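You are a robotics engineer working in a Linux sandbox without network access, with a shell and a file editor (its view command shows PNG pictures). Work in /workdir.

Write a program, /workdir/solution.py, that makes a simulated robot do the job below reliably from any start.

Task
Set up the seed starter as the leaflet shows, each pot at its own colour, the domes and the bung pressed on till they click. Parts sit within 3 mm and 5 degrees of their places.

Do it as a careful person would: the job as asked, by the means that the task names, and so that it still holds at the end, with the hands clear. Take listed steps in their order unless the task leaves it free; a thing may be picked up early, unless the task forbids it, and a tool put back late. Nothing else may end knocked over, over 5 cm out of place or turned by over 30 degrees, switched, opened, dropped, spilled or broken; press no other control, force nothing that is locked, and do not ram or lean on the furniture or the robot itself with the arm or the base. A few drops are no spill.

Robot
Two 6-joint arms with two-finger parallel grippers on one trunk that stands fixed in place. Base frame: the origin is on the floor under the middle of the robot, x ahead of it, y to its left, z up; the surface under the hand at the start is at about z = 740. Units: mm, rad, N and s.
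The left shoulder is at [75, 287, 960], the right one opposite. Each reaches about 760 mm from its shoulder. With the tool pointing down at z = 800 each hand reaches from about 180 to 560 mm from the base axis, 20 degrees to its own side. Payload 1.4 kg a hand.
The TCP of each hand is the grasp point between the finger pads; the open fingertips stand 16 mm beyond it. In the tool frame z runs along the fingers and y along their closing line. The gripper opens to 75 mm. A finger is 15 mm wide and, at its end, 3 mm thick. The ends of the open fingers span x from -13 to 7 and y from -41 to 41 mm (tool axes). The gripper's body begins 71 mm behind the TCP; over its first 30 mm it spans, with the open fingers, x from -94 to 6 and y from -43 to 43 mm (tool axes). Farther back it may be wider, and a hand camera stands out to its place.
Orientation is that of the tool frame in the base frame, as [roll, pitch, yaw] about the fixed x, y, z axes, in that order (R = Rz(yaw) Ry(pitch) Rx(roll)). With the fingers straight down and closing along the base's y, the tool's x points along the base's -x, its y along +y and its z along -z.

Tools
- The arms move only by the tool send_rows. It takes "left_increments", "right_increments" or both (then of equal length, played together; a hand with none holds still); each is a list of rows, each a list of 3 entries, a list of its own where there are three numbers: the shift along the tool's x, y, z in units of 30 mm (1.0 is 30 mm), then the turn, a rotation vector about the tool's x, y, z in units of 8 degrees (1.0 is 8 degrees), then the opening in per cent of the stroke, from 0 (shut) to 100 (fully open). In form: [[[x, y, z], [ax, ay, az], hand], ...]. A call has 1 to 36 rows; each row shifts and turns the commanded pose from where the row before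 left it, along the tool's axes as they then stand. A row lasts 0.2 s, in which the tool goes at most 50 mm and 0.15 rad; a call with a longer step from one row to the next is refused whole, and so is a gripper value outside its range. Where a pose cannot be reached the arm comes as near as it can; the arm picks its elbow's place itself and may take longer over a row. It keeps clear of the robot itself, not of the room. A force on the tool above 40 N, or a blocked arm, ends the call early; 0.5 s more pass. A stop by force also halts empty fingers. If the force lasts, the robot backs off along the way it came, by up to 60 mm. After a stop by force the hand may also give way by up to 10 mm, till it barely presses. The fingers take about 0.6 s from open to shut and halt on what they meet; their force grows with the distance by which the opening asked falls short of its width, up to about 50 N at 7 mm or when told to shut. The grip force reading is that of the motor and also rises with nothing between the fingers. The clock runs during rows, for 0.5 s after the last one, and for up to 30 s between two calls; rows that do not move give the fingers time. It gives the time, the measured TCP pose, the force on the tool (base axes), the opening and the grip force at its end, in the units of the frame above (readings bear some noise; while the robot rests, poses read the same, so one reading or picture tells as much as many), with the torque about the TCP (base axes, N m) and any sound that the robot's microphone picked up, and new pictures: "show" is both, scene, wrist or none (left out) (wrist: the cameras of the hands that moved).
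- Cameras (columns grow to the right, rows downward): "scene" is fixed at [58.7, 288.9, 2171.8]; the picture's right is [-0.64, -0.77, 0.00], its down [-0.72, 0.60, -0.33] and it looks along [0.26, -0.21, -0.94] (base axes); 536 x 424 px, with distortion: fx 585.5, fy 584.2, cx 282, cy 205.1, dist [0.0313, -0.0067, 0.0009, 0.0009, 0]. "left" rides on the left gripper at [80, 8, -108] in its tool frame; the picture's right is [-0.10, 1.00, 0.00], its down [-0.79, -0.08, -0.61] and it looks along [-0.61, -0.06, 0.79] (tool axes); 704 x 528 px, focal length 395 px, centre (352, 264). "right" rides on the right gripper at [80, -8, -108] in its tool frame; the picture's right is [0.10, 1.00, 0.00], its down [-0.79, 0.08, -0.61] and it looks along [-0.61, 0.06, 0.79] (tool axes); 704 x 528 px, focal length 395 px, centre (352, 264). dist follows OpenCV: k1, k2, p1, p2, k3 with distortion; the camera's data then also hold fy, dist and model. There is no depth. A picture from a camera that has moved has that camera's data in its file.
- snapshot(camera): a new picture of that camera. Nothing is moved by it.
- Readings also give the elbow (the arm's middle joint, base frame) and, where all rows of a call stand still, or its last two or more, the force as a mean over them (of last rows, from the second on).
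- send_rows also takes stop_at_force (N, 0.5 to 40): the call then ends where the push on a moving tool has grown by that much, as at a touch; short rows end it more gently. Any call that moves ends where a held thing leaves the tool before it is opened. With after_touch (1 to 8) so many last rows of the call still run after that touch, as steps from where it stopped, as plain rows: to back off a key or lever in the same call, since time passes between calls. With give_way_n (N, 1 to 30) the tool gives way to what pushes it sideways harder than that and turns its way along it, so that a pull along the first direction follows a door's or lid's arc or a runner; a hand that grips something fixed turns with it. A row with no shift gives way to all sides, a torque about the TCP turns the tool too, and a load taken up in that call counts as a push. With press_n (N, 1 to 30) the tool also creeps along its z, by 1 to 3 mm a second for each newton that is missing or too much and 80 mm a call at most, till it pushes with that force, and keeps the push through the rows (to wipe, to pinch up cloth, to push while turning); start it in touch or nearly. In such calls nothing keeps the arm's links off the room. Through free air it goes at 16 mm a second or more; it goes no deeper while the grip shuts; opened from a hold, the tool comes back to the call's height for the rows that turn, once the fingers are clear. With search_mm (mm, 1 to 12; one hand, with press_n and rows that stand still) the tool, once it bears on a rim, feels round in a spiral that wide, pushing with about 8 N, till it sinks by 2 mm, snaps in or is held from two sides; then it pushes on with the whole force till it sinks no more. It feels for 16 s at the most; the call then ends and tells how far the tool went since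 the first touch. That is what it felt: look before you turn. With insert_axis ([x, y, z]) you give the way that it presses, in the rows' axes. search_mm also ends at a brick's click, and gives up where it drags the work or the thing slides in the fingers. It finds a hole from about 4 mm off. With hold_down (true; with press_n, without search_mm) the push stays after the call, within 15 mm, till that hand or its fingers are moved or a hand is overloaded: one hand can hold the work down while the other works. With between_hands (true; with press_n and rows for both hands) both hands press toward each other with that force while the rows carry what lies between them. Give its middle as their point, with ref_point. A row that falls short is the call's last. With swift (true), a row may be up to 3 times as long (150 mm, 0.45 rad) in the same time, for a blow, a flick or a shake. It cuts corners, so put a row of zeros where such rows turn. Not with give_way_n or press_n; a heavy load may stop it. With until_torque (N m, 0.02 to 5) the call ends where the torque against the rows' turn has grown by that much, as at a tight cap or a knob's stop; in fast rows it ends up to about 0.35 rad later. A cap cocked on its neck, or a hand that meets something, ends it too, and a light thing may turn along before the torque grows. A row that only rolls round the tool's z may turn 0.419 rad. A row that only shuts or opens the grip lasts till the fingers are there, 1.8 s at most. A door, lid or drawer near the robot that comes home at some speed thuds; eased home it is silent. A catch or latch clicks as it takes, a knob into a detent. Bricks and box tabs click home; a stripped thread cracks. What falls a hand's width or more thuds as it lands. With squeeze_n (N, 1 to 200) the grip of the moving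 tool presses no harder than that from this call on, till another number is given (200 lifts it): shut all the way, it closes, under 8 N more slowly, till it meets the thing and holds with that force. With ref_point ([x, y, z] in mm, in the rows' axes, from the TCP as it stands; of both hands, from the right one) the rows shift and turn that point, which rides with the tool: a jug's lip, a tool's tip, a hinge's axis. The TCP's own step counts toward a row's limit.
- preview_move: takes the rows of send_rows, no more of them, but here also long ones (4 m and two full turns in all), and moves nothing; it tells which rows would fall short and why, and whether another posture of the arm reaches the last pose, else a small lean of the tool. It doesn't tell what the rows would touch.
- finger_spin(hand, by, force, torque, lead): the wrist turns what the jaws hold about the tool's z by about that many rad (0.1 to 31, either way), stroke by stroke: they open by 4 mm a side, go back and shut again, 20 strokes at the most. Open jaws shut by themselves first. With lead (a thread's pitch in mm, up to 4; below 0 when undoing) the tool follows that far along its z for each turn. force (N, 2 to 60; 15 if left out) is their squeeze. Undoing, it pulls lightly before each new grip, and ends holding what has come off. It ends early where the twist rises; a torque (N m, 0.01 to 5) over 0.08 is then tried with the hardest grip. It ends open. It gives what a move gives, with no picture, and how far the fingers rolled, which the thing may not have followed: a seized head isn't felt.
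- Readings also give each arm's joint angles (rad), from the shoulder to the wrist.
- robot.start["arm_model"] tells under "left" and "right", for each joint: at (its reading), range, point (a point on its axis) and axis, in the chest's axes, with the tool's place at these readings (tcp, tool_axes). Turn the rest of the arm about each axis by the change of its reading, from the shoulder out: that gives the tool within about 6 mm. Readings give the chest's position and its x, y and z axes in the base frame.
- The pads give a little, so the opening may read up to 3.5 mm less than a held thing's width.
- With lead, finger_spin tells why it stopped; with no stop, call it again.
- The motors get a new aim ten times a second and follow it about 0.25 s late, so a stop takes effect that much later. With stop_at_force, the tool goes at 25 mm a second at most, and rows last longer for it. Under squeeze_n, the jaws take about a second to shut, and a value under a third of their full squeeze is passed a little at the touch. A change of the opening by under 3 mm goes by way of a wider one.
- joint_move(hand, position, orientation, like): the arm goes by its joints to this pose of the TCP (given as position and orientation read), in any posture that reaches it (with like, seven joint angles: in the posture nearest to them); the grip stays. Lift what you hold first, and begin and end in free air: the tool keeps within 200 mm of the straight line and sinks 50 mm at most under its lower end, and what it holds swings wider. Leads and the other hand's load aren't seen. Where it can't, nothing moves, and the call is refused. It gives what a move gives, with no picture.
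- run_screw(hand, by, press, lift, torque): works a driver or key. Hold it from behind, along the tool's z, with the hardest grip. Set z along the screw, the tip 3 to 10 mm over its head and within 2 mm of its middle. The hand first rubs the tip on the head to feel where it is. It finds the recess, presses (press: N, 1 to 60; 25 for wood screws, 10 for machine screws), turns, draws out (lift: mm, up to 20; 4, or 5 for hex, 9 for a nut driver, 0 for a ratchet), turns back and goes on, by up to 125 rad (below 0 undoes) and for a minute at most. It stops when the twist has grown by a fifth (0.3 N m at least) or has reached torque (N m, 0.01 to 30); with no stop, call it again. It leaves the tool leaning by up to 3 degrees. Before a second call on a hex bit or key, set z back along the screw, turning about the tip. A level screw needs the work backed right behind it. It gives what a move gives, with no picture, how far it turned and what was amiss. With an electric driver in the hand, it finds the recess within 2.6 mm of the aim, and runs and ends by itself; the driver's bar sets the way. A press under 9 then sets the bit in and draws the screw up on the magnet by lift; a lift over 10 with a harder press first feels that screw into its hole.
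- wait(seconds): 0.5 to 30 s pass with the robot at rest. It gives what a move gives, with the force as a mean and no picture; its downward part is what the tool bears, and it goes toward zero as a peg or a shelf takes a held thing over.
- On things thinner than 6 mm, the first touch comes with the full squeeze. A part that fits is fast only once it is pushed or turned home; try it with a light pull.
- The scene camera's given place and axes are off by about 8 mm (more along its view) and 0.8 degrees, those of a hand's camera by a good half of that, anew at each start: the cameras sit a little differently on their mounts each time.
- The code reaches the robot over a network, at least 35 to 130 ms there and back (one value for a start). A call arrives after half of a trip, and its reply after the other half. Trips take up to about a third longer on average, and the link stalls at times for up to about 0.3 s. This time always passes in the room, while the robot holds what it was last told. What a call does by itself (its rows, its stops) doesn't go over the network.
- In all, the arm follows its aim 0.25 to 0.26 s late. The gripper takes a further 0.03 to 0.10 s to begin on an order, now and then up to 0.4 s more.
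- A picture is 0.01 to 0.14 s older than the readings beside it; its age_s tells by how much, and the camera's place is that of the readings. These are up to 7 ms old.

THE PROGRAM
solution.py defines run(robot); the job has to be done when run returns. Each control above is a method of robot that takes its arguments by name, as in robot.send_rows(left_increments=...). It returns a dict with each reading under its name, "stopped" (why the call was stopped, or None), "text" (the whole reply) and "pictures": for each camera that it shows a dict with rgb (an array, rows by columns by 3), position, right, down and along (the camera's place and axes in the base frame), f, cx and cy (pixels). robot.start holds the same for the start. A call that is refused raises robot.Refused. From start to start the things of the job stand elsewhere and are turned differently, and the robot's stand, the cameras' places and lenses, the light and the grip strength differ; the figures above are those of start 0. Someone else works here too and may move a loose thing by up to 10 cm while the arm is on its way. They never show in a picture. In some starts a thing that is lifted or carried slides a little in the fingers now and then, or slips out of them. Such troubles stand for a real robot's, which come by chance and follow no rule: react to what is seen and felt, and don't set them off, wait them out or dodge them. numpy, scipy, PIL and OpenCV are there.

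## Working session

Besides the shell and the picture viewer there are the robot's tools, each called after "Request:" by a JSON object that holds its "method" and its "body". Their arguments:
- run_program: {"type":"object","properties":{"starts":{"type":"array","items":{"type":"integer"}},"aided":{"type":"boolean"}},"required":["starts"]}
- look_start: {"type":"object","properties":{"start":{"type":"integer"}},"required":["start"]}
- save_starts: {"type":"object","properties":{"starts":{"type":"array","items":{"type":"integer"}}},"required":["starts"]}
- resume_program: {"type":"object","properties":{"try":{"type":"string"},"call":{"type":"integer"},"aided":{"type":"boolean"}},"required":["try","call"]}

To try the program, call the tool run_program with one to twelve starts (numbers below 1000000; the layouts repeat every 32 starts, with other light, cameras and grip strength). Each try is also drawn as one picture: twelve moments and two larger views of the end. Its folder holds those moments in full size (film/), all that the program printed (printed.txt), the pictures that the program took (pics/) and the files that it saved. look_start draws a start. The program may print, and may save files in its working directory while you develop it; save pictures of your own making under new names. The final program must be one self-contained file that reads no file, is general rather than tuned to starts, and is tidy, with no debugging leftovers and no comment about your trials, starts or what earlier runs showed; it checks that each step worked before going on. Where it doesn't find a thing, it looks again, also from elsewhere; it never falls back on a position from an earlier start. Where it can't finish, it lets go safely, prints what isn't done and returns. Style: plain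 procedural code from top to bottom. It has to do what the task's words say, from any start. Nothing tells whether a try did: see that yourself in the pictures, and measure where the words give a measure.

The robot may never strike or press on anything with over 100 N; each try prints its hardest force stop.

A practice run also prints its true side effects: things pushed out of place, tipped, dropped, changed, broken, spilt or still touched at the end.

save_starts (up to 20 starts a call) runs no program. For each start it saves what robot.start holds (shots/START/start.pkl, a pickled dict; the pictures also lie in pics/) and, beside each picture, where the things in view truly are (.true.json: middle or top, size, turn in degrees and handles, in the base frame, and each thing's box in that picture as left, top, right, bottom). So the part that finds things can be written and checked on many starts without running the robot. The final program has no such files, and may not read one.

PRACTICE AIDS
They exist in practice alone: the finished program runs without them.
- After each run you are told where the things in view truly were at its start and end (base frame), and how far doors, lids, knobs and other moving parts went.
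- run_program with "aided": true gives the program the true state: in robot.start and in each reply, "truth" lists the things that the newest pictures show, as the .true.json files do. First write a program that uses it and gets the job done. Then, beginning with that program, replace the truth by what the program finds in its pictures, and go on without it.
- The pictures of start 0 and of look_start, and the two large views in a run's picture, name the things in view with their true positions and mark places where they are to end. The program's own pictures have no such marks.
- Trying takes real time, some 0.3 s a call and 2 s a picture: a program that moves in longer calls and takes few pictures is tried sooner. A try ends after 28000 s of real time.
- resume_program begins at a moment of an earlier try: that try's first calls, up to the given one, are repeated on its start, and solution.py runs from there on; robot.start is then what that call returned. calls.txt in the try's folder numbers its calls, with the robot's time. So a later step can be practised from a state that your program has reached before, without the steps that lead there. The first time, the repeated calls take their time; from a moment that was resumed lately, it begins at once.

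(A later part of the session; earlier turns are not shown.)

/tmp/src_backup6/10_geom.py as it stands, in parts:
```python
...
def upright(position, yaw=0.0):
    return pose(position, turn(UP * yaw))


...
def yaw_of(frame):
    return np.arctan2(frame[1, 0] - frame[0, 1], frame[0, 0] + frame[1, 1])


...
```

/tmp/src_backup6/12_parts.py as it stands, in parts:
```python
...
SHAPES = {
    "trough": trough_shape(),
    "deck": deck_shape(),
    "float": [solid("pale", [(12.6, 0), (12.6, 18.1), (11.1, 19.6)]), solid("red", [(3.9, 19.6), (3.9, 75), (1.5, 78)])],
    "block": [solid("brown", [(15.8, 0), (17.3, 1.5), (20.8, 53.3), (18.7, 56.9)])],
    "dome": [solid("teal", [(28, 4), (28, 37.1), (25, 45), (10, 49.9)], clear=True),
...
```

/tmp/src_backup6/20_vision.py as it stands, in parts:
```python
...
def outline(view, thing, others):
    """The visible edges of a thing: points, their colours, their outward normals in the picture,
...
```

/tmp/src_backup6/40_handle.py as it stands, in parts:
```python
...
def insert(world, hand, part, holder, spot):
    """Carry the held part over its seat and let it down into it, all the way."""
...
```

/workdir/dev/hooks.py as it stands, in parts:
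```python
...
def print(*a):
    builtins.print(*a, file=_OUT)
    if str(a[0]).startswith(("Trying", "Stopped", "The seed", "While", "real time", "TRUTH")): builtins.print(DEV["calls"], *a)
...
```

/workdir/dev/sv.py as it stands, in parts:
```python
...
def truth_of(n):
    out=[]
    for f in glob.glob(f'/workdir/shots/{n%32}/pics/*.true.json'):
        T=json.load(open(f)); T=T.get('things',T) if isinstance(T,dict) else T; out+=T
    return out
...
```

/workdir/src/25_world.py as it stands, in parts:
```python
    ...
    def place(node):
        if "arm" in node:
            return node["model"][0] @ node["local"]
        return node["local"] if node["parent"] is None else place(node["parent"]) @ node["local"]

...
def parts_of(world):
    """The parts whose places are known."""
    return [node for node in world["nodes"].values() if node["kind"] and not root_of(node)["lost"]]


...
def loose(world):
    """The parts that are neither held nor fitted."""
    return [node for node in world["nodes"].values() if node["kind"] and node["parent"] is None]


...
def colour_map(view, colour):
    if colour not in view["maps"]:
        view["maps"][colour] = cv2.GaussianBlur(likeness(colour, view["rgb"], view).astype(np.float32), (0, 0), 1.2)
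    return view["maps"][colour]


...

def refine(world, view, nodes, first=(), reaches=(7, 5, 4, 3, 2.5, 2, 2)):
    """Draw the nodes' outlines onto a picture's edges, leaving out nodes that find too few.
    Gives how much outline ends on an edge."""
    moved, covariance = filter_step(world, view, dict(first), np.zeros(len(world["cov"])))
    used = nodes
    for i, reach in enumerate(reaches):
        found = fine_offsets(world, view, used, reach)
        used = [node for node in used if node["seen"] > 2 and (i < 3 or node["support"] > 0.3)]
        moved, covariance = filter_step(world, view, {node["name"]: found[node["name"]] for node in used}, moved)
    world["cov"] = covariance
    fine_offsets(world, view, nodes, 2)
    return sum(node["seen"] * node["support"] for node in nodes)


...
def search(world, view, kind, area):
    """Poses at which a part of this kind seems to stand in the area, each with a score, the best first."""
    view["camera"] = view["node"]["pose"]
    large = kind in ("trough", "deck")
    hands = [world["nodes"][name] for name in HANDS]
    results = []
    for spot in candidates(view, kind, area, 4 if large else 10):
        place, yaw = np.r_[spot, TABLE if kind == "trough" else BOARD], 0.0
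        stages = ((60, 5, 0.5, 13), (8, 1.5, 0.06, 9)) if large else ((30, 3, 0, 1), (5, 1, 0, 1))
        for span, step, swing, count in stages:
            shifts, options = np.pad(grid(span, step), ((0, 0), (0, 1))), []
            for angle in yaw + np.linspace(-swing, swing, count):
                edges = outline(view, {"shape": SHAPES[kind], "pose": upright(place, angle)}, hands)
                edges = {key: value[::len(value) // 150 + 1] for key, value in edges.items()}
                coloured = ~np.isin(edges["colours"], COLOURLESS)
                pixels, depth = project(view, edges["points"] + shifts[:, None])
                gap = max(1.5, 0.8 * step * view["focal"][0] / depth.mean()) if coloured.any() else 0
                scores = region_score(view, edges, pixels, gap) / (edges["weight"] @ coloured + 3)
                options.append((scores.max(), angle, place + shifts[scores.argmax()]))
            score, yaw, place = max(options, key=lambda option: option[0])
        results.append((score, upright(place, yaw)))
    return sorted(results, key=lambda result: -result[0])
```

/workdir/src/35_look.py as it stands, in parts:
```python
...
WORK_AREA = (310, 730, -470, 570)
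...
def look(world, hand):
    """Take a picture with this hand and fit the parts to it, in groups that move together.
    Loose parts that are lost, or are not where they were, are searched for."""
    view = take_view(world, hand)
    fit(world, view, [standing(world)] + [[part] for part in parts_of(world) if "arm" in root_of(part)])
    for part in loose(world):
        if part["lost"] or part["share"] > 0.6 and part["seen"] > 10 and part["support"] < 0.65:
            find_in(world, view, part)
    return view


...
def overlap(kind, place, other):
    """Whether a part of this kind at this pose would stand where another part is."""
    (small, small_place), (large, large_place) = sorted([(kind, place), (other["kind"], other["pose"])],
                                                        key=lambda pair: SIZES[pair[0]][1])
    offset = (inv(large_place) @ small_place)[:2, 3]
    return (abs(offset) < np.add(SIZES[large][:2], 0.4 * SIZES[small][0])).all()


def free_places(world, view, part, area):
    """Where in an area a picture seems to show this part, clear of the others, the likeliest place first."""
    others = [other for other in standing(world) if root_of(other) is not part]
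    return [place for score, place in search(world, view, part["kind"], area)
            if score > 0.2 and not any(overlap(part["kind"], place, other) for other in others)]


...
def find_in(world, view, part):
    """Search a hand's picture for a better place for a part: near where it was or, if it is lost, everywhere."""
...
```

```bash
cd /workdir && cat dev/build.sh dev/trace.py dev/hooks.py dev/rep.sh dev/sv.py /tmp/d10.py; ls runs | tail -20
```

```text
#!/bin/bash
# build.sh [dev main files...]
cd /workdir
if [ $# -gt 0 ]; then cat src/*.py dev/hooks.py "$@" > solution.py; else cat src/*.py > solution.py; fi
python3 -m py_compile solution.py && wc -l solution.py


def state(world, hand):
    r = world["reply"]; n = hand["name"]
    return f"F {r[n+'_force']} open {r[n+'_opening']} gf {r[n+'_grip_force']} elb {hand['angles'][2]:.2f}"
def _tw(t): return f"{t[:3]} {np.degrees(t[3:])}"
_ease, _move, _press, _choose, _set_grip, _fit_part, _look_at_held, _seat_miss, _run, _survey, _insert, _find_in = ease, move, press, choose_grip, set_grip, fit_part, look_at_held, seat_miss, run, survey, insert, find_in
_send_angles = send_angles
def lags(hand): return solve_angles(hand["arm"], read_tool, hand["aim"], hand["angles"], slack=0.2)[0] - hand["angles"]
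def send_angles(world, hand, path, **k):
    DEV["path"] = path; return _send_angles(world, hand, path, **k)
def ease(world, hand, thing, target, weights):
    q = hand["angles"].copy(); b = twist_between(target, thing["pose"]); DEV["path"] = None; w = friction(hand); l0 = lags(hand); _ease(world, hand, thing, target, weights)
    if DEV["path"] is None: return
    DEV.setdefault("eases", []).append(dict(hand=hand["name"], thing=thing["name"], q0=q, q1=hand["angles"].copy(), path=np.array(DEV["path"]), w=w, l0=l0, l1=lags(hand), J=hand["model"][1], before=b, after=twist_between(target, thing["pose"]), by=sys._getframe(1).f_code.co_name))
    print(f" {DEV['calls']} ease {thing['name']} {b[:3]} -> {_tw(twist_between(target, thing['pose']))} {''.join('+' if d > .0015 else '-' if d < -.0015 else '.' for d in hand['angles'] - q)} F {world['reply'][hand['name']+'_force']}")
def move(world, hand, targets, *a, **k):
    r = _move(world, hand, targets, *a, **k)
    print(f" {DEV['calls']} move {hand['name']} {targets[-1][:3,3].round()} err {_tw(twist_between(targets[-1], hand['pose']))} elb {hand['angles'][2]:.2f}"); return r
def press(world, hand, point, a, b):
    r = _press(world, hand, point, a, b); print(f" {DEV['calls']} press {b} z {hand['pose'][2,3]:.1f}", state(world, hand)); return r
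def choose_grip(world, hand, part, seat):
    t = time.time(); r = _choose(world, hand, part, seat); print(f" grip {part['name']} {hand['name']} lean {r[0]} yaw {r[1]:.2f} {time.time()-t:.1f}s"); return r
def set_grip(world, hand, opening, **k):
    z = hand["pose"][2, 3]; r = _set_grip(world, hand, opening, **k); print(f" {DEV['calls']} set_grip {opening}", state(world, hand), f"dz {hand['pose'][2, 3] - z:.1f}"); return r
def look_at_held(world, hand, part, cameras):
    before = part["local"].copy(); _look_at_held(world, hand, part, cameras); d = inv(before) @ part["local"]; s = GRIPS[part['kind']]["spot"]
    m = carry(d, s) - s; a = np.degrees(turn_of(d[:3,:3]))
    print(f"  held {part['name']} change {m} {a} open {hand['opening']}", "SLID" if norm(m) > 2.5 or norm(a) > 4 else "")
def seat_miss(part, holder, spot):
    r = _seat_miss(part, holder, spot); print(f"  seat miss {r:.1f}", part["name"], rel(part, holder["pose"] @ pose(spot)), f"{part['support']:.2f}/{part['seen']:.0f}"); compare(DEV["world"], [part, holder]); return r
def find_in(world, view, part):
    t = time.time(); b = part["pose"][:3, 3], part["lost"], round(part["support"], 2), round(part["seen"]), round(part["share"], 2); _find_in(world, view, part)
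    print(f"  find_in {part['name']} {time.time()-t:.1f}s", *b, "->", part["pose"][:3, 3], part["lost"], f"{part['support']:.2f} share {part['share']:.2f}", "FOUND" if norm(b[0] - part["pose"][:3, 3]) > 0.01 else "")
def survey(world):
    DEV["world"] = world; _survey(world); compare(world)
def insert(world, hand, part, holder, spot):
    save_world(world, "held%d" % DEV["calls"]); _insert(world, hand, part, holder, spot)
def fit_part(world, kind, holder, spot):
    DEV["world"] = world; print("=====", kind, "on", holder["name"]); save_world(world, "at%d" % DEV["calls"]); _fit_part(world, kind, holder, spot)
def run(robot):
    try: _run(Spy(robot))
    finally: dump_log(); print("real time %.0f" % (time.time() - DEV["t0"]))
_reset_aim = reset_aim
def reset_aim(world, hand):
    l = lags(hand) * 1000 if "aim" in hand else ""; _reset_aim(world, hand); print(f" {DEV['calls']} reset {hand['name']}", l)
_lower, _feel_round = lower, feel_round
def lower(world, hand, point, depth):
    q = hand["angles"].copy(); p = point.copy(); _lower(world, hand, point, depth)
    print(f" {DEV['calls']} lower {depth:.1f} moved {held_by(world, hand)['pose'][:3,3] - p} dq {(hand['angles'] - q) * 1000} F {world['reply'][hand['name']+'_force']}")
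def feel_round(world, hand, point, centre, radius):
    p = point.copy(); _feel_round(world, hand, point, centre, radius)
    print(f" {DEV['calls']} feel {radius} {p - centre} -> {held_by(world, hand)['pose'][:3,3] - centre} F {world['reply'][hand['name']+'_force']}")


# ================================================================ DEV HOOKS
import pickle, os, time, sys, builtins
_OUT = open("trace.txt", "a", buffering=1)
def print(*a):
    builtins.print(*a, file=_OUT)
    if str(a[0]).startswith(("Trying", "Stopped", "The seed", "While", "real time", "TRUTH")): builtins.print(DEV["calls"], *a)
np.set_printoptions(precision=1, suppress=True, linewidth=200)
DEV = {"calls": 0, "log": [], "t0": time.time(), "n": 0}
def draw_view(view, things, others, sc=1., reach=3):
    im = cv2.resize(np.clip(view['rgb'], 0, 255).astype(np.uint8)[..., ::-1], None, fx=sc, fy=sc, interpolation=cv2.INTER_CUBIC).copy()
    for t in things:
        e = outline(view, t, others if t["kind"] else []); d, s = find_edges(view, e, reach)
        for p, dd, ss in zip(e['pixels'], d, s):
            c = (0, 0, 255) if ss < .12 else (0, 255, 0) if abs(dd) < 1 else (0, 255, 255)
            cv2.circle(im, tuple(((p + .5) * sc * 16 - 8).astype(int).tolist()), 14, c, -1, cv2.LINE_AA, 4)
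    return im
class Spy:
    def __init__(s, robot): s.r = robot; s.start = robot.start; s.Refused = robot.Refused; pickle.dump({k: v for k, v in robot.start.items() if k in ("arm_model", "truth") or k.startswith(("left_", "right_", "chest"))}, open("start.pkl", "wb"))
    def __getattr__(s, name):
        f = getattr(s.r, name)
        def call(*a, **k):
            r = f(*a, **k); DEV["calls"] += 1
            DEV["log"].append((name, k, {q: v for q, v in r.items() if q not in ("pictures", "left", "right", "scene")}))
            if r.get("truth"): DEV["truth"] = r["truth"]; watch_truth()
            extra = [l for l in r.get("text", "").split("\n") if l and not l.startswith(("left_", "right_", "right joints", "left joints", "time_s", "chest", "Picture", "picture"))]
            if DEV.get("text") or r.get("stopped") or any(w in r.get("text", "").lower() for w in ("sound", "reach", "heard", "commanded")): print("   call", DEV["calls"], name, r.get("stopped"), extra)
            return r
        return call
def watch_truth():
    w = DEV.get("world")
    if not w: return
    T = DEV["truth"]; T = T.get("things", T) if isinstance(T, dict) else T
    for t in T:
        k = TRUE_NAME.get(t["name"])
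        if not k: continue
        d = min([norm(carry(p["pose"], [0, 0, SIZES[k][2] / 2]) - t["centre"]) for p in parts_of(w) if p["kind"] == k] + [999])
        held = any(p["kind"] == k and "arm" in root_of(p) for p in parts_of(w))
        key = (k, tuple(np.round(np.array(t["centre"]) / 8)))
        if (d > 20 or t["tilt"] > 15) and not held and DEV["calls"] > 22 and key not in DEV.setdefault("told", set()):
            DEV["told"].add(key); print("TRUTH", k, t["centre"], "tilt", t["tilt"], "yaw", t["yaw"], "off by %.0f" % d)
def save_world(world, tag):
    robot = world.pop("robot"); reply = world.pop("reply")
    pickle.dump((world, DEV["calls"]), open(f"w_{tag}.pkl", "wb")); world["robot"] = robot; world["reply"] = reply
    print("== checkpoint", tag, "call", DEV["calls"], "time", reply.get("time_s"), "real %.0f" % (time.time() - DEV["t0"]))
def load_world(robot, path):
    world, DEV["calls"] = pickle.load(open(path, "rb")); world["robot"] = robot; take_reply(world, robot.start)
    DEV["world"] = world; world.setdefault("surveyed", True)
    for p in [n for n in world["nodes"].values() if n["kind"]]: p["shape"] = SHAPES[p["kind"]]
    return world
def dump_log(): pickle.dump(DEV["log"], open("log.pkl", "wb")); pickle.dump(DEV.get("eases"), open("eases.pkl", "wb"))
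_fit = fit
_refine = refine
def refine(*a, **k):
    DEV["refines"] = DEV.get("refines", 0) + 1; return _refine(*a, **k)
def fit(world, view, groups, *a, **k):
    DEV["refines"] = 0
    nodes = [n for g in groups for n in g]
    before = {n["name"]: inv(view["node"]["pose"]) @ n["pose"] for n in nodes}
    t = time.time()
    result = _fit(world, view, groups, *a, **k)
    DEV["n"] += 1
    view["camera"] = view["node"]["pose"]
    others = [world["nodes"][h] for h in HANDS] + [p for p in parts_of(world) if not p.get("lost")]
    scene = view["node"]["name"].startswith("scene")
    im = draw_view(view, nodes, others, 2. if scene else 1.5)
    name = f"v{DEV['calls']:03d}_{view['node']['name'][:5].strip()}"
    while os.path.exists(name + ".jpg"): name += "x"
    cv2.imwrite(name + ".jpg", im if scene else im[::-1, ::-1], [cv2.IMWRITE_JPEG_QUALITY, 88])
    print(f"  fit {name} {time.time()-t:.1f}s{'R' * (DEV['refines'] - 1)}", " ".join(f"{n['name']}:{n['support']:.2f}/{n['seen']:.0f}/{norm((inv(view['camera']) @ n['pose'] - before[n['name']])[:3, 3]):.1f}" for n in nodes if n["seen"] > 2 and (n["support"] < .6 or n["kind"] in ("trough", None) or n["parent"] is not None or DEV.get("all"))))
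    return result
TRUE_NAME = {'seed starter trough': 'trough', 'water level float': 'float', 'seed starter deck': 'deck', 'purple starter pot': 'purple', 'orange starter pot': 'orange', 'blue starter pot': 'blue', 'compost block': 'block', 'seedling dome': 'dome', 'filler bung': 'bung'}
def compare(world, parts=None):
    T = DEV.get("truth") or []
    if isinstance(T, dict): T = T.get("things", T)
    out = []
    for p in parts or parts_of(world):
        c = carry(p["pose"], [0, 0, SIZES[p["kind"]][2] / 2])
        m = [t for t in T if TRUE_NAME.get(t["name"]) == p["kind"]]
        if m:
            t = min(m, key=lambda t: norm(np.array(t["centre"]) - c))
            out.append(f"{p['name']} {c - t['centre']} tilt {lean_of(p['pose']):.1f}/{t['tilt']}" + (f" yaw {np.degrees(yaw_of(p['pose'])) - 90 - t['yaw']:.1f}" if p["kind"] in ("deck", "trough") else ""))
    print("  vs truth:", "; ".join(out))
def rel(a, b):
    m = inv(b["pose"] if isinstance(b, dict) else b) @ (a["pose"] if isinstance(a, dict) else a)
    return f"{m[:3,3].round(1)} rot {np.degrees(turn_of(m[:3,:3])).round(1)}"
#!/bin/bash
# rep.sh run dirs: short report
for d in "$@"; do t=$d/trace.txt; echo "$d: eases $(grep -c ' ease ' $t) resets $(grep -c ' reset ' $t) moves $(grep -c ' move ' $t) fits $(grep -c ' fit v' $t) rough $(grep -c 'sR' $t) lower $(grep -c ' lower ' $t) feel $(grep -c ' feel ' $t) slid $(grep -c SLID $t) found $(grep -c FOUND $t) maxseat $(grep 'seat miss' $t | awk '{print $3}' | sort -n | tail -2 | tr '\n' ' ')"; done
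# offline survey test: sv.py run dirs
import sys, os, glob, pickle, json, time, numpy as np, cv2
from multiprocessing import Pool
src="".join(open(f).read() for f in sorted(glob.glob('/workdir/src/*.py'))); exec(src)
np.set_printoptions(precision=0, suppress=True, linewidth=200)
TRUE_NAME = {'seed starter trough': 'trough', 'water level float': 'float', 'seed starter deck': 'deck', 'purple starter pot': 'purple', 'orange starter pot': 'orange', 'blue starter pot': 'blue', 'compost block': 'block', 'seedling dome': 'dome', 'filler bung': 'bung'}
def pic(f):
    p=json.load(open(f[:-4]+'.json')); p['rgb']=cv2.imread(f)[...,::-1].copy(); return p
def truth_of(n):
    out=[]
    for f in glob.glob(f'/workdir/shots/{n%32}/pics/*.true.json'):
        T=json.load(open(f)); T=T.get('things',T) if isinstance(T,dict) else T; out+=T
    return out
def one(d):
    global take_view
    cv2.setNumThreads(1)
    n=int(d.split('start')[1]); log=pickle.load(open(d+'/log.pkl','rb'))
    start=pickle.load(open(d+'/start.pkl','rb')) if os.path.exists(d+'/start.pkl') else pickle.load(open(f'/workdir/shots/{n}/start.pkl','rb'))
    start['pictures']={'scene':pic(d+'/pics/000_scene.png')}
    pics={c:sorted(glob.glob(f'{d}/pics/*_{c}.png'))[1:] for c in ('left','right','scene')}
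    class R: pass
    R.start=start; w=make_world(R); out=[]; seen=0; truth=truth_of(n); t0=time.time(); hist=[]
    for i,(nm,k,r) in enumerate(log):
        if nm=='snapshot': continue
        take_reply(w,r)
        if r.get('truth'): T=r['truth']; truth=truth+(T.get('things',T) if isinstance(T,dict) else T)
        if not k.get('show'): continue
        c='left' if 'left_increments' in k else 'right'; hand=w['nodes'][c]; P=pic(pics[c].pop(0))
        take_view=lambda world,h=None: view_from(world,h['camera'],P)
        if hand['pose'][2,3]<920 and not seen:
            loosen(w, hand["camera"], (2, 2, 4, 0, 0, 0)); fit(w, take_view(w, hand), [[f] for f in hand["fingers"]]); continue
        if not seen: add_parts(w)
        look(w,hand); seen+=1; hist.append(len(parts_of(w)))
        if seen==4: break
    errs={}
    for p in parts_of(w):
        cen=carry(p['pose'],[0,0,SIZES[p['kind']][2]/2]); m=[np.array(t['centre']) for t in truth if TRUE_NAME.get(t['name'])==p['kind']]
        errs[p['name']]=cen-min(m,key=lambda q:norm(q-cen)) if m else np.full(3,np.nan)
    E=np.array([e for e in errs.values() if not np.isnan(e[0])]); med=np.median(E,0)
    worst=max(errs,key=lambda k:np.nan_to_num(norm(errs[k]-med)))
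    return f"{d[-11:]} {hist} {time.time()-t0:.0f}s med {med} worst {worst} {errs[worst]-med} lost {[p['name'] for p in loose(w) if p['lost']]}"
if __name__=='__main__':
    with Pool(os.cpu_count()) as P:
        for l in P.imap(one,sys.argv[1:]): print(l,flush=True)
import sys; sys.path.insert(0,'/workdir/dev'); import sv
_r=sv.refine
def refine(w,v,nodes,*a,**k):
    p=nodes[0] if nodes else None; b=p['pose'][:3,3].copy() if p else 0; r=_r(w,v,nodes,*a,**k)
    if len(nodes)==1 and p['kind'] in('deck','trough'): print(p['name'],b,p['pose'][:3,3],'%.2f %.2f'%(p['support'],p['share']))
    return r
sv.refine=refine
for d in sys.argv[1:]: print(sv.one(d))
031_start23
031_start24
031_start25
031_start26
031_start27
031_start28
031_start29
031_start30
031_start31
032_start23
033_start21
033_start23
033_start24
033_start25
033_start27
033_start30
033_start32
033_start33
033_start34
033_start8
```

```bash
cd /workdir && nproc && ls runs | grep start10 && cat > /tmp/d10b.py <<'EOF'
import sys; sys.path.insert(0,'/workdir/dev'); import sv, numpy as np
_s=sv.search; _c=sv.candidates
def candidates(view,kind,area,count):
    r=_c(view,kind,area,12)
    if kind in('deck','trough'): print(' cand',kind,[tuple(x) for x in r])
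    return r[:count]
def search(w,v,kind,area):
    r=_s(w,v,kind,area)
    if kind in('deck','trough'): print(' search',kind,[(round(s,2),tuple(p[:2,3].round()),round(np.degrees(sv.yaw_of(p)))) for s,p in r])
    return r
sv.search=search; sv.candidates=candidates
_r=sv.refine
def refine(w,v,nodes,*a,**k):
    p=nodes[0] if nodes else None; b=p['pose'][:3,3].copy() if p else 0; r=_r(w,v,nodes,*a,**k)
    if len(nodes)==1 and p['kind'] in('deck','trough'): print(p['name'],b,p['pose'][:3,3],'%.2f %.2f'%(p['support'],p['share']))
    return r
sv.refine=refine
for d in sys.argv[1:]:
    print([ (t['name'],t['centre'],t['yaw']) for t in sv.truth_of(int(d.split('start')[1])) if 'starter deck' in t['name'] or 'trough' in t['name']][:2])
    print(sv.one(d))
EOF
python3 /tmp/d10b.py runs/029_start10 2>&1 | sed 's/np.float64//g'
```

```text
2
030_start10
[('seed starter trough', [546.0, 65.0, 768.0], -87.0), ('seed starter deck', [587.0, 365.0, 762.0], -90.0)]
Traceback (most recent call last):
  File "/tmp/d10b.py", line 20, in <module>
    print(sv.one(d))
          ~~~~~~^^^
  File "/workdir/dev/sv.py", line 17, in one
    n=int(d.split('start')[1]); log=pickle.load(open(d+'/log.pkl','rb'))
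                                                ~~~~^^^^^^^^^^^^^^^^^^^
FileNotFoundError: [Errno 2] No such file or directory: 'runs/029_start10/log.pkl'
```

```bash
cd /workdir && python3 /tmp/d10b.py runs/030_start10 2>&1 | sed 's/np.float64//g'; ls runs/030_start10/pics | head -12
```

```text
[('seed starter trough', [546.0, 65.0, 768.0], -87.0), ('seed starter deck', [587.0, 365.0, 762.0], -90.0)]
 cand trough [((500.0), (130.0)), ((728.0), (-54.0)), ((728.0), (226.0)), ((728.0), (568.0)), ((728.0), (456.0)), ((426.0), (368.0))]
 search trough [((0.35), ((688.0), (8.0)), 1), ((0.26), ((686.0), (166.0)), 1), ((0.25), ((512.0), (80.0)), 4), ((0.06), ((716.0), (596.0)), 13)]
trough [688.   8. 740.] [688.   8. 740.] 0.14 0.55
trough [686. 166. 740.] [693. 164. 740.] 0.40 0.77
trough [512.  80. 740.] [511.  88. 740.] 0.63 0.62
 cand deck [((536.0), (340.0)), ((728.0), (-38.0))]
 search deck [((0.19), ((541.0), (368.0)), 0), ((0.16), ((758.0), (2.0)), -26)]
 cand trough [((534.0), (102.0)), ((582.0), (-470.0)), ((728.0), (70.0)), ((728.0), (178.0)), ((728.0), (-192.0))]
 search trough [((0.46), ((544.0), (64.0)), 3), ((0.36), ((764.0), (112.0)), 2), ((0.35), ((764.0), (112.0)), 2), ((0.13), ((650.0), (-427.0)), 23)]
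trough [544.  64. 740.] [541.  64. 740.] 0.96 0.91
trough [764. 112. 740.] [770. 114. 740.] 0.45 0.79
trough [764. 112. 740.] [770. 114. 740.] 0.43 0.79
 cand deck [((586.0), (296.0)), ((728.0), (-64.0)), ((650.0), (-454.0))]
 search deck [((0.3), ((582.0), (296.0)), -5), ((0.15), ((764.0), (-66.0)), 6), ((0.02), ((692.0), (-412.0)), 20)]
deck [582. 296. 748.] [585. 296. 748.] 0.63 0.63
 cand deck [((728.0), (-122.0)), ((628.0), (282.0))]
 search deck [((0.13), ((772.0), (-86.0)), -10), ((0.06), ((654.0), (339.0)), 27)]
 cand deck [((556.0), (404.0)), ((728.0), (-136.0))]
 search deck [((0.48), ((584.0), (362.0)), 0), ((0.11), ((765.0), (-93.0)), -6)]
deck [584. 362. 748.] [586. 366. 748.] 0.99 0.47
030_start10 [3, 9, 11, 11] 8s med [-2.  1. -0.] worst orange [ 1.  0. -0.] lost ['deck', 'dome 3']
000_left.json
000_left.png
000_right.json
000_right.png
000_scene.json
000_scene.png
003_left.json
003_left.png
009_right.json
009_right.png
011_scene.json
011_scene.png
```

```bash
cd /workdir && cat > /tmp/d10c.py <<'EOF'
import sys; sys.path.insert(0,'/workdir/dev'); import sv, numpy as np, cv2
_s=sv.search; out=[]
def search(w,v,kind,area):
    r=_s(w,v,kind,area)
    if kind=='deck':
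        m=sv.colour_map(v,'green'); im=np.clip(v['rgb'],0,255).astype(np.uint8)[...,::-1].copy()
        e=sv.outline(v,{'shape':sv.SHAPES['deck'],'pose':sv.upright((587,365,748),0)},[])
        mm=np.dstack([m*255]*3).astype(np.uint8)
        for p,c in zip(e['pixels'],e['colours']): cv2.circle(mm,tuple(p.astype(int).tolist()),1,(0,0,255) if c=='green' else (255,0,0),-1)
        out.append(np.hstack([im[::-1,::-1],mm[::-1,::-1]]))
    return r
sv.search=search
sv.one(sys.argv[1]); cv2.imwrite('/workdir/dev/m.png',np.vstack(out[:2]))
EOF
python3 /tmp/d10c.py runs/030_start10
```

```text
(no output)
```

View /workdir/dev/m.png

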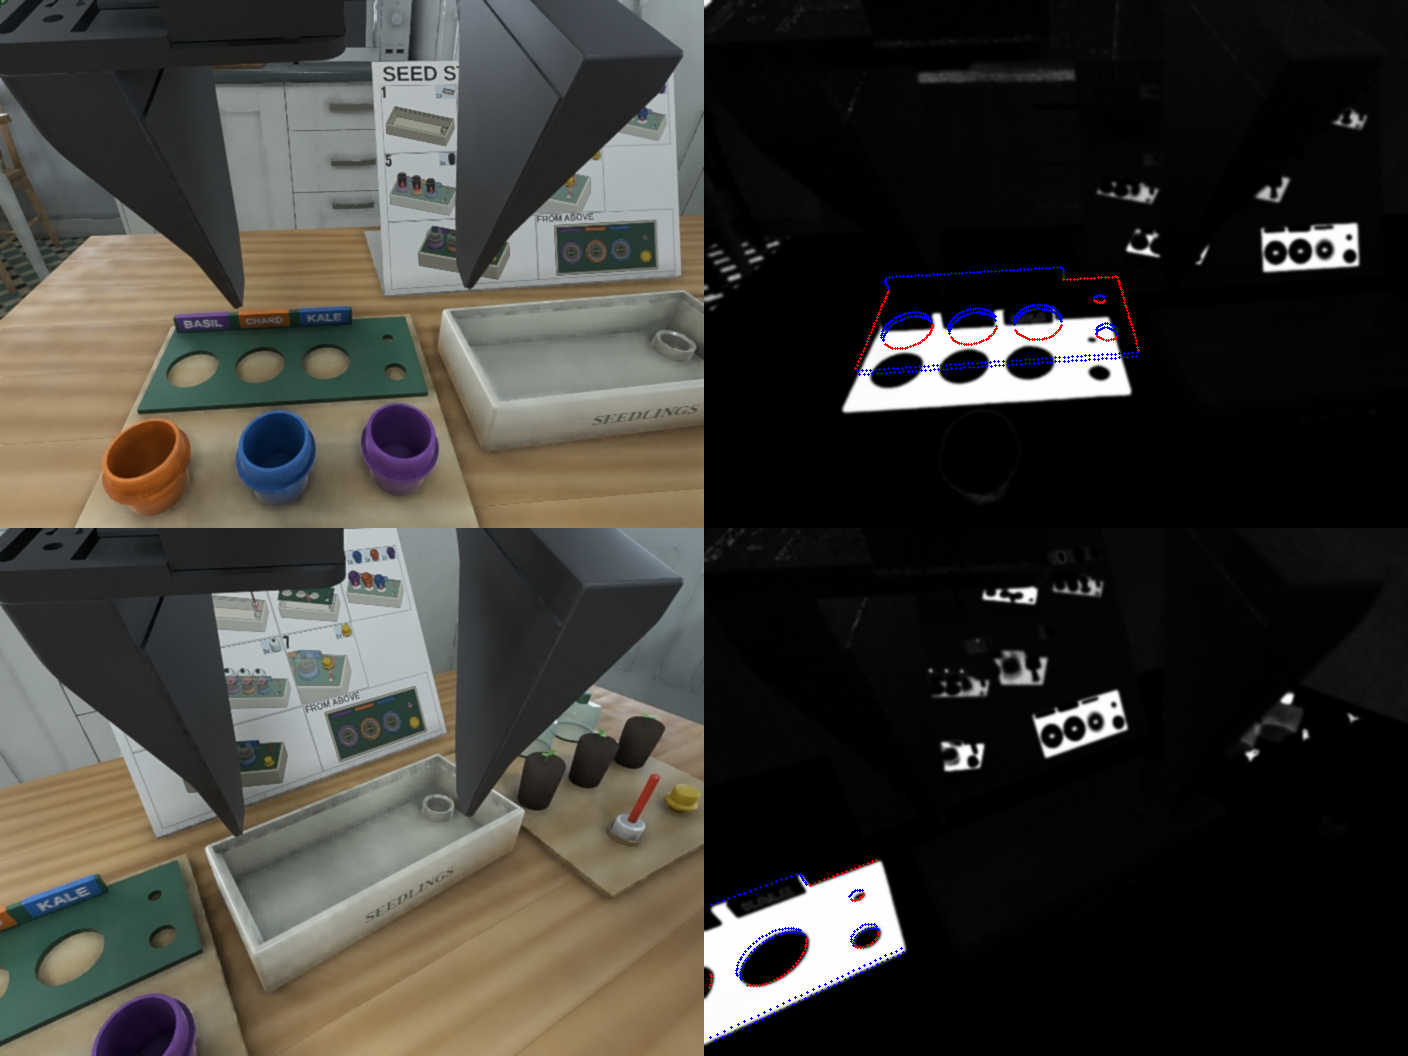

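```bash
cd /workdir && python3 - <<'EOF'
import re
p='src/35_look.py'; s=open(p).read()
s=s.replace('''    for part in loose(world):
        if part["lost"] or part["share"] > 0.6 and part["seen"] > 10 and part["support"] < 0.65:
            find_in(world, view, part)
    return view
''','''    known = -1
    while known < len(parts_of(world)):
        known = len(parts_of(world))
        for part in loose(world):
            if part["lost"] or part["share"] > 0.6 and part["seen"] > 10 and part["support"] < 0.65:
                find_in(world, view, part)
    return view
''')
s=s.replace('''            if score > 0.2 and not any(overlap(part["kind"], place, other) for other in others)]''',
'''            if score > 0.15 and place[0, 3] < WORK_AREA[1] and not any(overlap(part["kind"], place, other) for other in others)]''')
open(p,'w').write(s)
p='src/25_world.py'; s=open(p).read()
s=s.replace("stages = ((60, 5, 0.5, 13)","stages = ((80, 5, 0.5, 13)")
s=s.replace('''def refine(world, view, nodes, first=(), reaches=(7, 5, 4, 3, 2.5, 2, 2)):''','''def refine(world, view, nodes, first=()):''')
s=s.replace("for i, reach in enumerate(reaches):","for i, reach in enumerate((7, 5, 4, 3, 2.5, 2, 2)):")
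open(p,'w').write(s)
EOF
python3 dev/sv.py runs/029_start* runs/030_start* runs/031_start* runs/033_start* 2>&1 | tail -50
```

```text
/029_start4 [4, 10, 12, 12] 32s med [ 1.  0. -0.] worst orange [-4.  1. -0.] lost ['dome 3']
/029_start5 [5, 10, 12, 12] 33s med [-0.  1. -0.] worst orange [-4.  1. -0.] lost ['dome 3']
/029_start6 [5, 10, 12, 12] 17s med [ 2.  0. -0.] worst deck [-1.  2. -0.] lost ['dome 3']
/029_start7 [5, 10, 13, 13] 28s med [-0.  1. -0.] worst orange [ 4.  1. -0.] lost []
/029_start8 [4, 10, 12, 12] 31s med [-3.  2.  0.] worst orange [-0.  1. -0.] lost ['dome 3']
/029_start9 [4, 10, 12, 12] 36s med [ 2.  0. -0.] worst deck [-2.  0. -0.] lost ['dome 3']
030_start10 [5, 10, 12, 12] 39s med [-2.  1. -0.] worst trough [-1.  1.  0.] lost ['dome 3']
030_start11 [4, 10, 12, 12] 25s med [ 0. -1. -0.] worst orange [ 1.  0. -0.] lost ['dome 3']
030_start12 [5, 10, 12, 12] 31s med [-0. -1.  0.] worst blue [3. 1. 0.] lost ['dome 3']
030_start13 [5, 11, 13, 13] 28s med [-1. -4. -0.] worst orange [-2.  7.  0.] lost []
030_start14 [5, 10, 12, 12] 23s med [-1. -0. -0.] worst block 1 [ 1. -1.  0.] lost ['dome 3']
030_start15 [5, 11, 13, 13] 25s med [ 1.  0. -0.] worst orange [-4.  0. -0.] lost []
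030_start16 [4, 10, 13, 13] 24s med [-1. -1.  0.] worst orange [ 1.  1. -0.] lost []
030_start17 [5, 11, 13, 13] 19s med [-1.  1. -0.] worst deck [-3.  1. -0.] lost []
030_start18 [4, 9, 12, 12] 32s med [-0. -3.  0.] worst orange [3. 6. 0.] lost ['dome 3']
030_start19 [5, 10, 12, 12] 30s med [-0.  0. -0.] worst orange [-1.  2. -0.] lost ['dome 3']
031_start20 [5, 10, 13, 13] 22s med [ 1. -1. -0.] worst orange [-1.  1. -0.] lost []
031_start21 [5, 11, 13, 13] 19s med [ 1. -0. -0.] worst orange [-1.  2. -0.] lost []
031_start22 [5, 10, 12, 12] 25s med [1. 1. 0.] worst orange [-3. -0. -0.] lost ['dome 3']
031_start23 [5, 11, 13, 13] 24s med [ 1.  0. -0.] worst orange [-2.  0. -0.] lost []
031_start24 [4, 11, 13, 13] 21s med [-2. -2. -0.] worst orange [ 4.  1. -0.] lost []
031_start25 [4, 11, 13, 13] 19s med [0. 1. 0.] worst blue [-3. -0.  0.] lost []
031_start26 [5, 10, 12, 12] 32s med [-1. -1. -0.] worst orange [ 3.  1. -0.] lost ['dome 3']
031_start27 [4, 11, 13, 13] 31s med [1. 0. 0.] worst orange [-2.  0. -0.] lost []
031_start28 [4, 10, 12, 12] 36s med [-1. -3. -0.] worst orange [ 2.  2. -0.] lost ['dome 3']
031_start29 [5, 11, 13, 13] 28s med [ 3. -1. -0.] worst deck [ 0.  2. -0.] lost []
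031_start30 [4, 11, 13, 13] 33s med [1. 0. 0.] worst bung [ 1. -2. -0.] lost []
031_start31 [5, 10, 12, 12] 27s med [-1. -1.  0.] worst orange [2. 0. 0.] lost ['dome 3']
033_start21 [5, 11, 13, 13] 21s med [ 1. -2. -0.] worst orange [-1.  1. -0.] lost []
033_start23 [5, 11, 13, 13] 21s med [ 0.  0. -0.] worst blue [-2.  0. -0.] lost []
033_start24 [4, 10, 13, 13] 32s med [-1. -1.  0.] worst orange [ 2.  1. -0.] lost []
033_start25 [5, 11, 13, 13] 29s med [ 0.  1. -0.] worst blue [-3.  0.  0.] lost []
033_start27 [4, 11, 13, 13] 36s med [1. 0. 0.] worst orange [-2.  0. -0.] lost []
033_start30 [4, 10, 12, 12] 34s med [ 1. -1.  0.] worst orange [-1.  1. -0.] lost ['dome 3']
033_start32 [4, 10, 12, 12] 30s med [ 1.  0. -0.] worst orange [-4. -0. -0.] lost ['dome 3']
033_start33 [5, 11, 13, 13] 29s med [-3. -1. -0.] worst orange [ 4.  2. -0.] lost []
033_start34 [4, 10, 12, 12] 22s med [-0. -1.  0.] worst orange [-1.  1. -0.] lost ['dome 3']
/033_start8 [4, 10, 12, 12] 24s med [-2.  2.  0.] worst orange [-1.  1. -0.] lost ['dome 3']
```

```bash
cd /workdir && rm -rf /tmp/src_backup7 && cp -r src /tmp/src_backup7 && dev/build.sh dev/trace.py
```

```text
1679 solution.py
```

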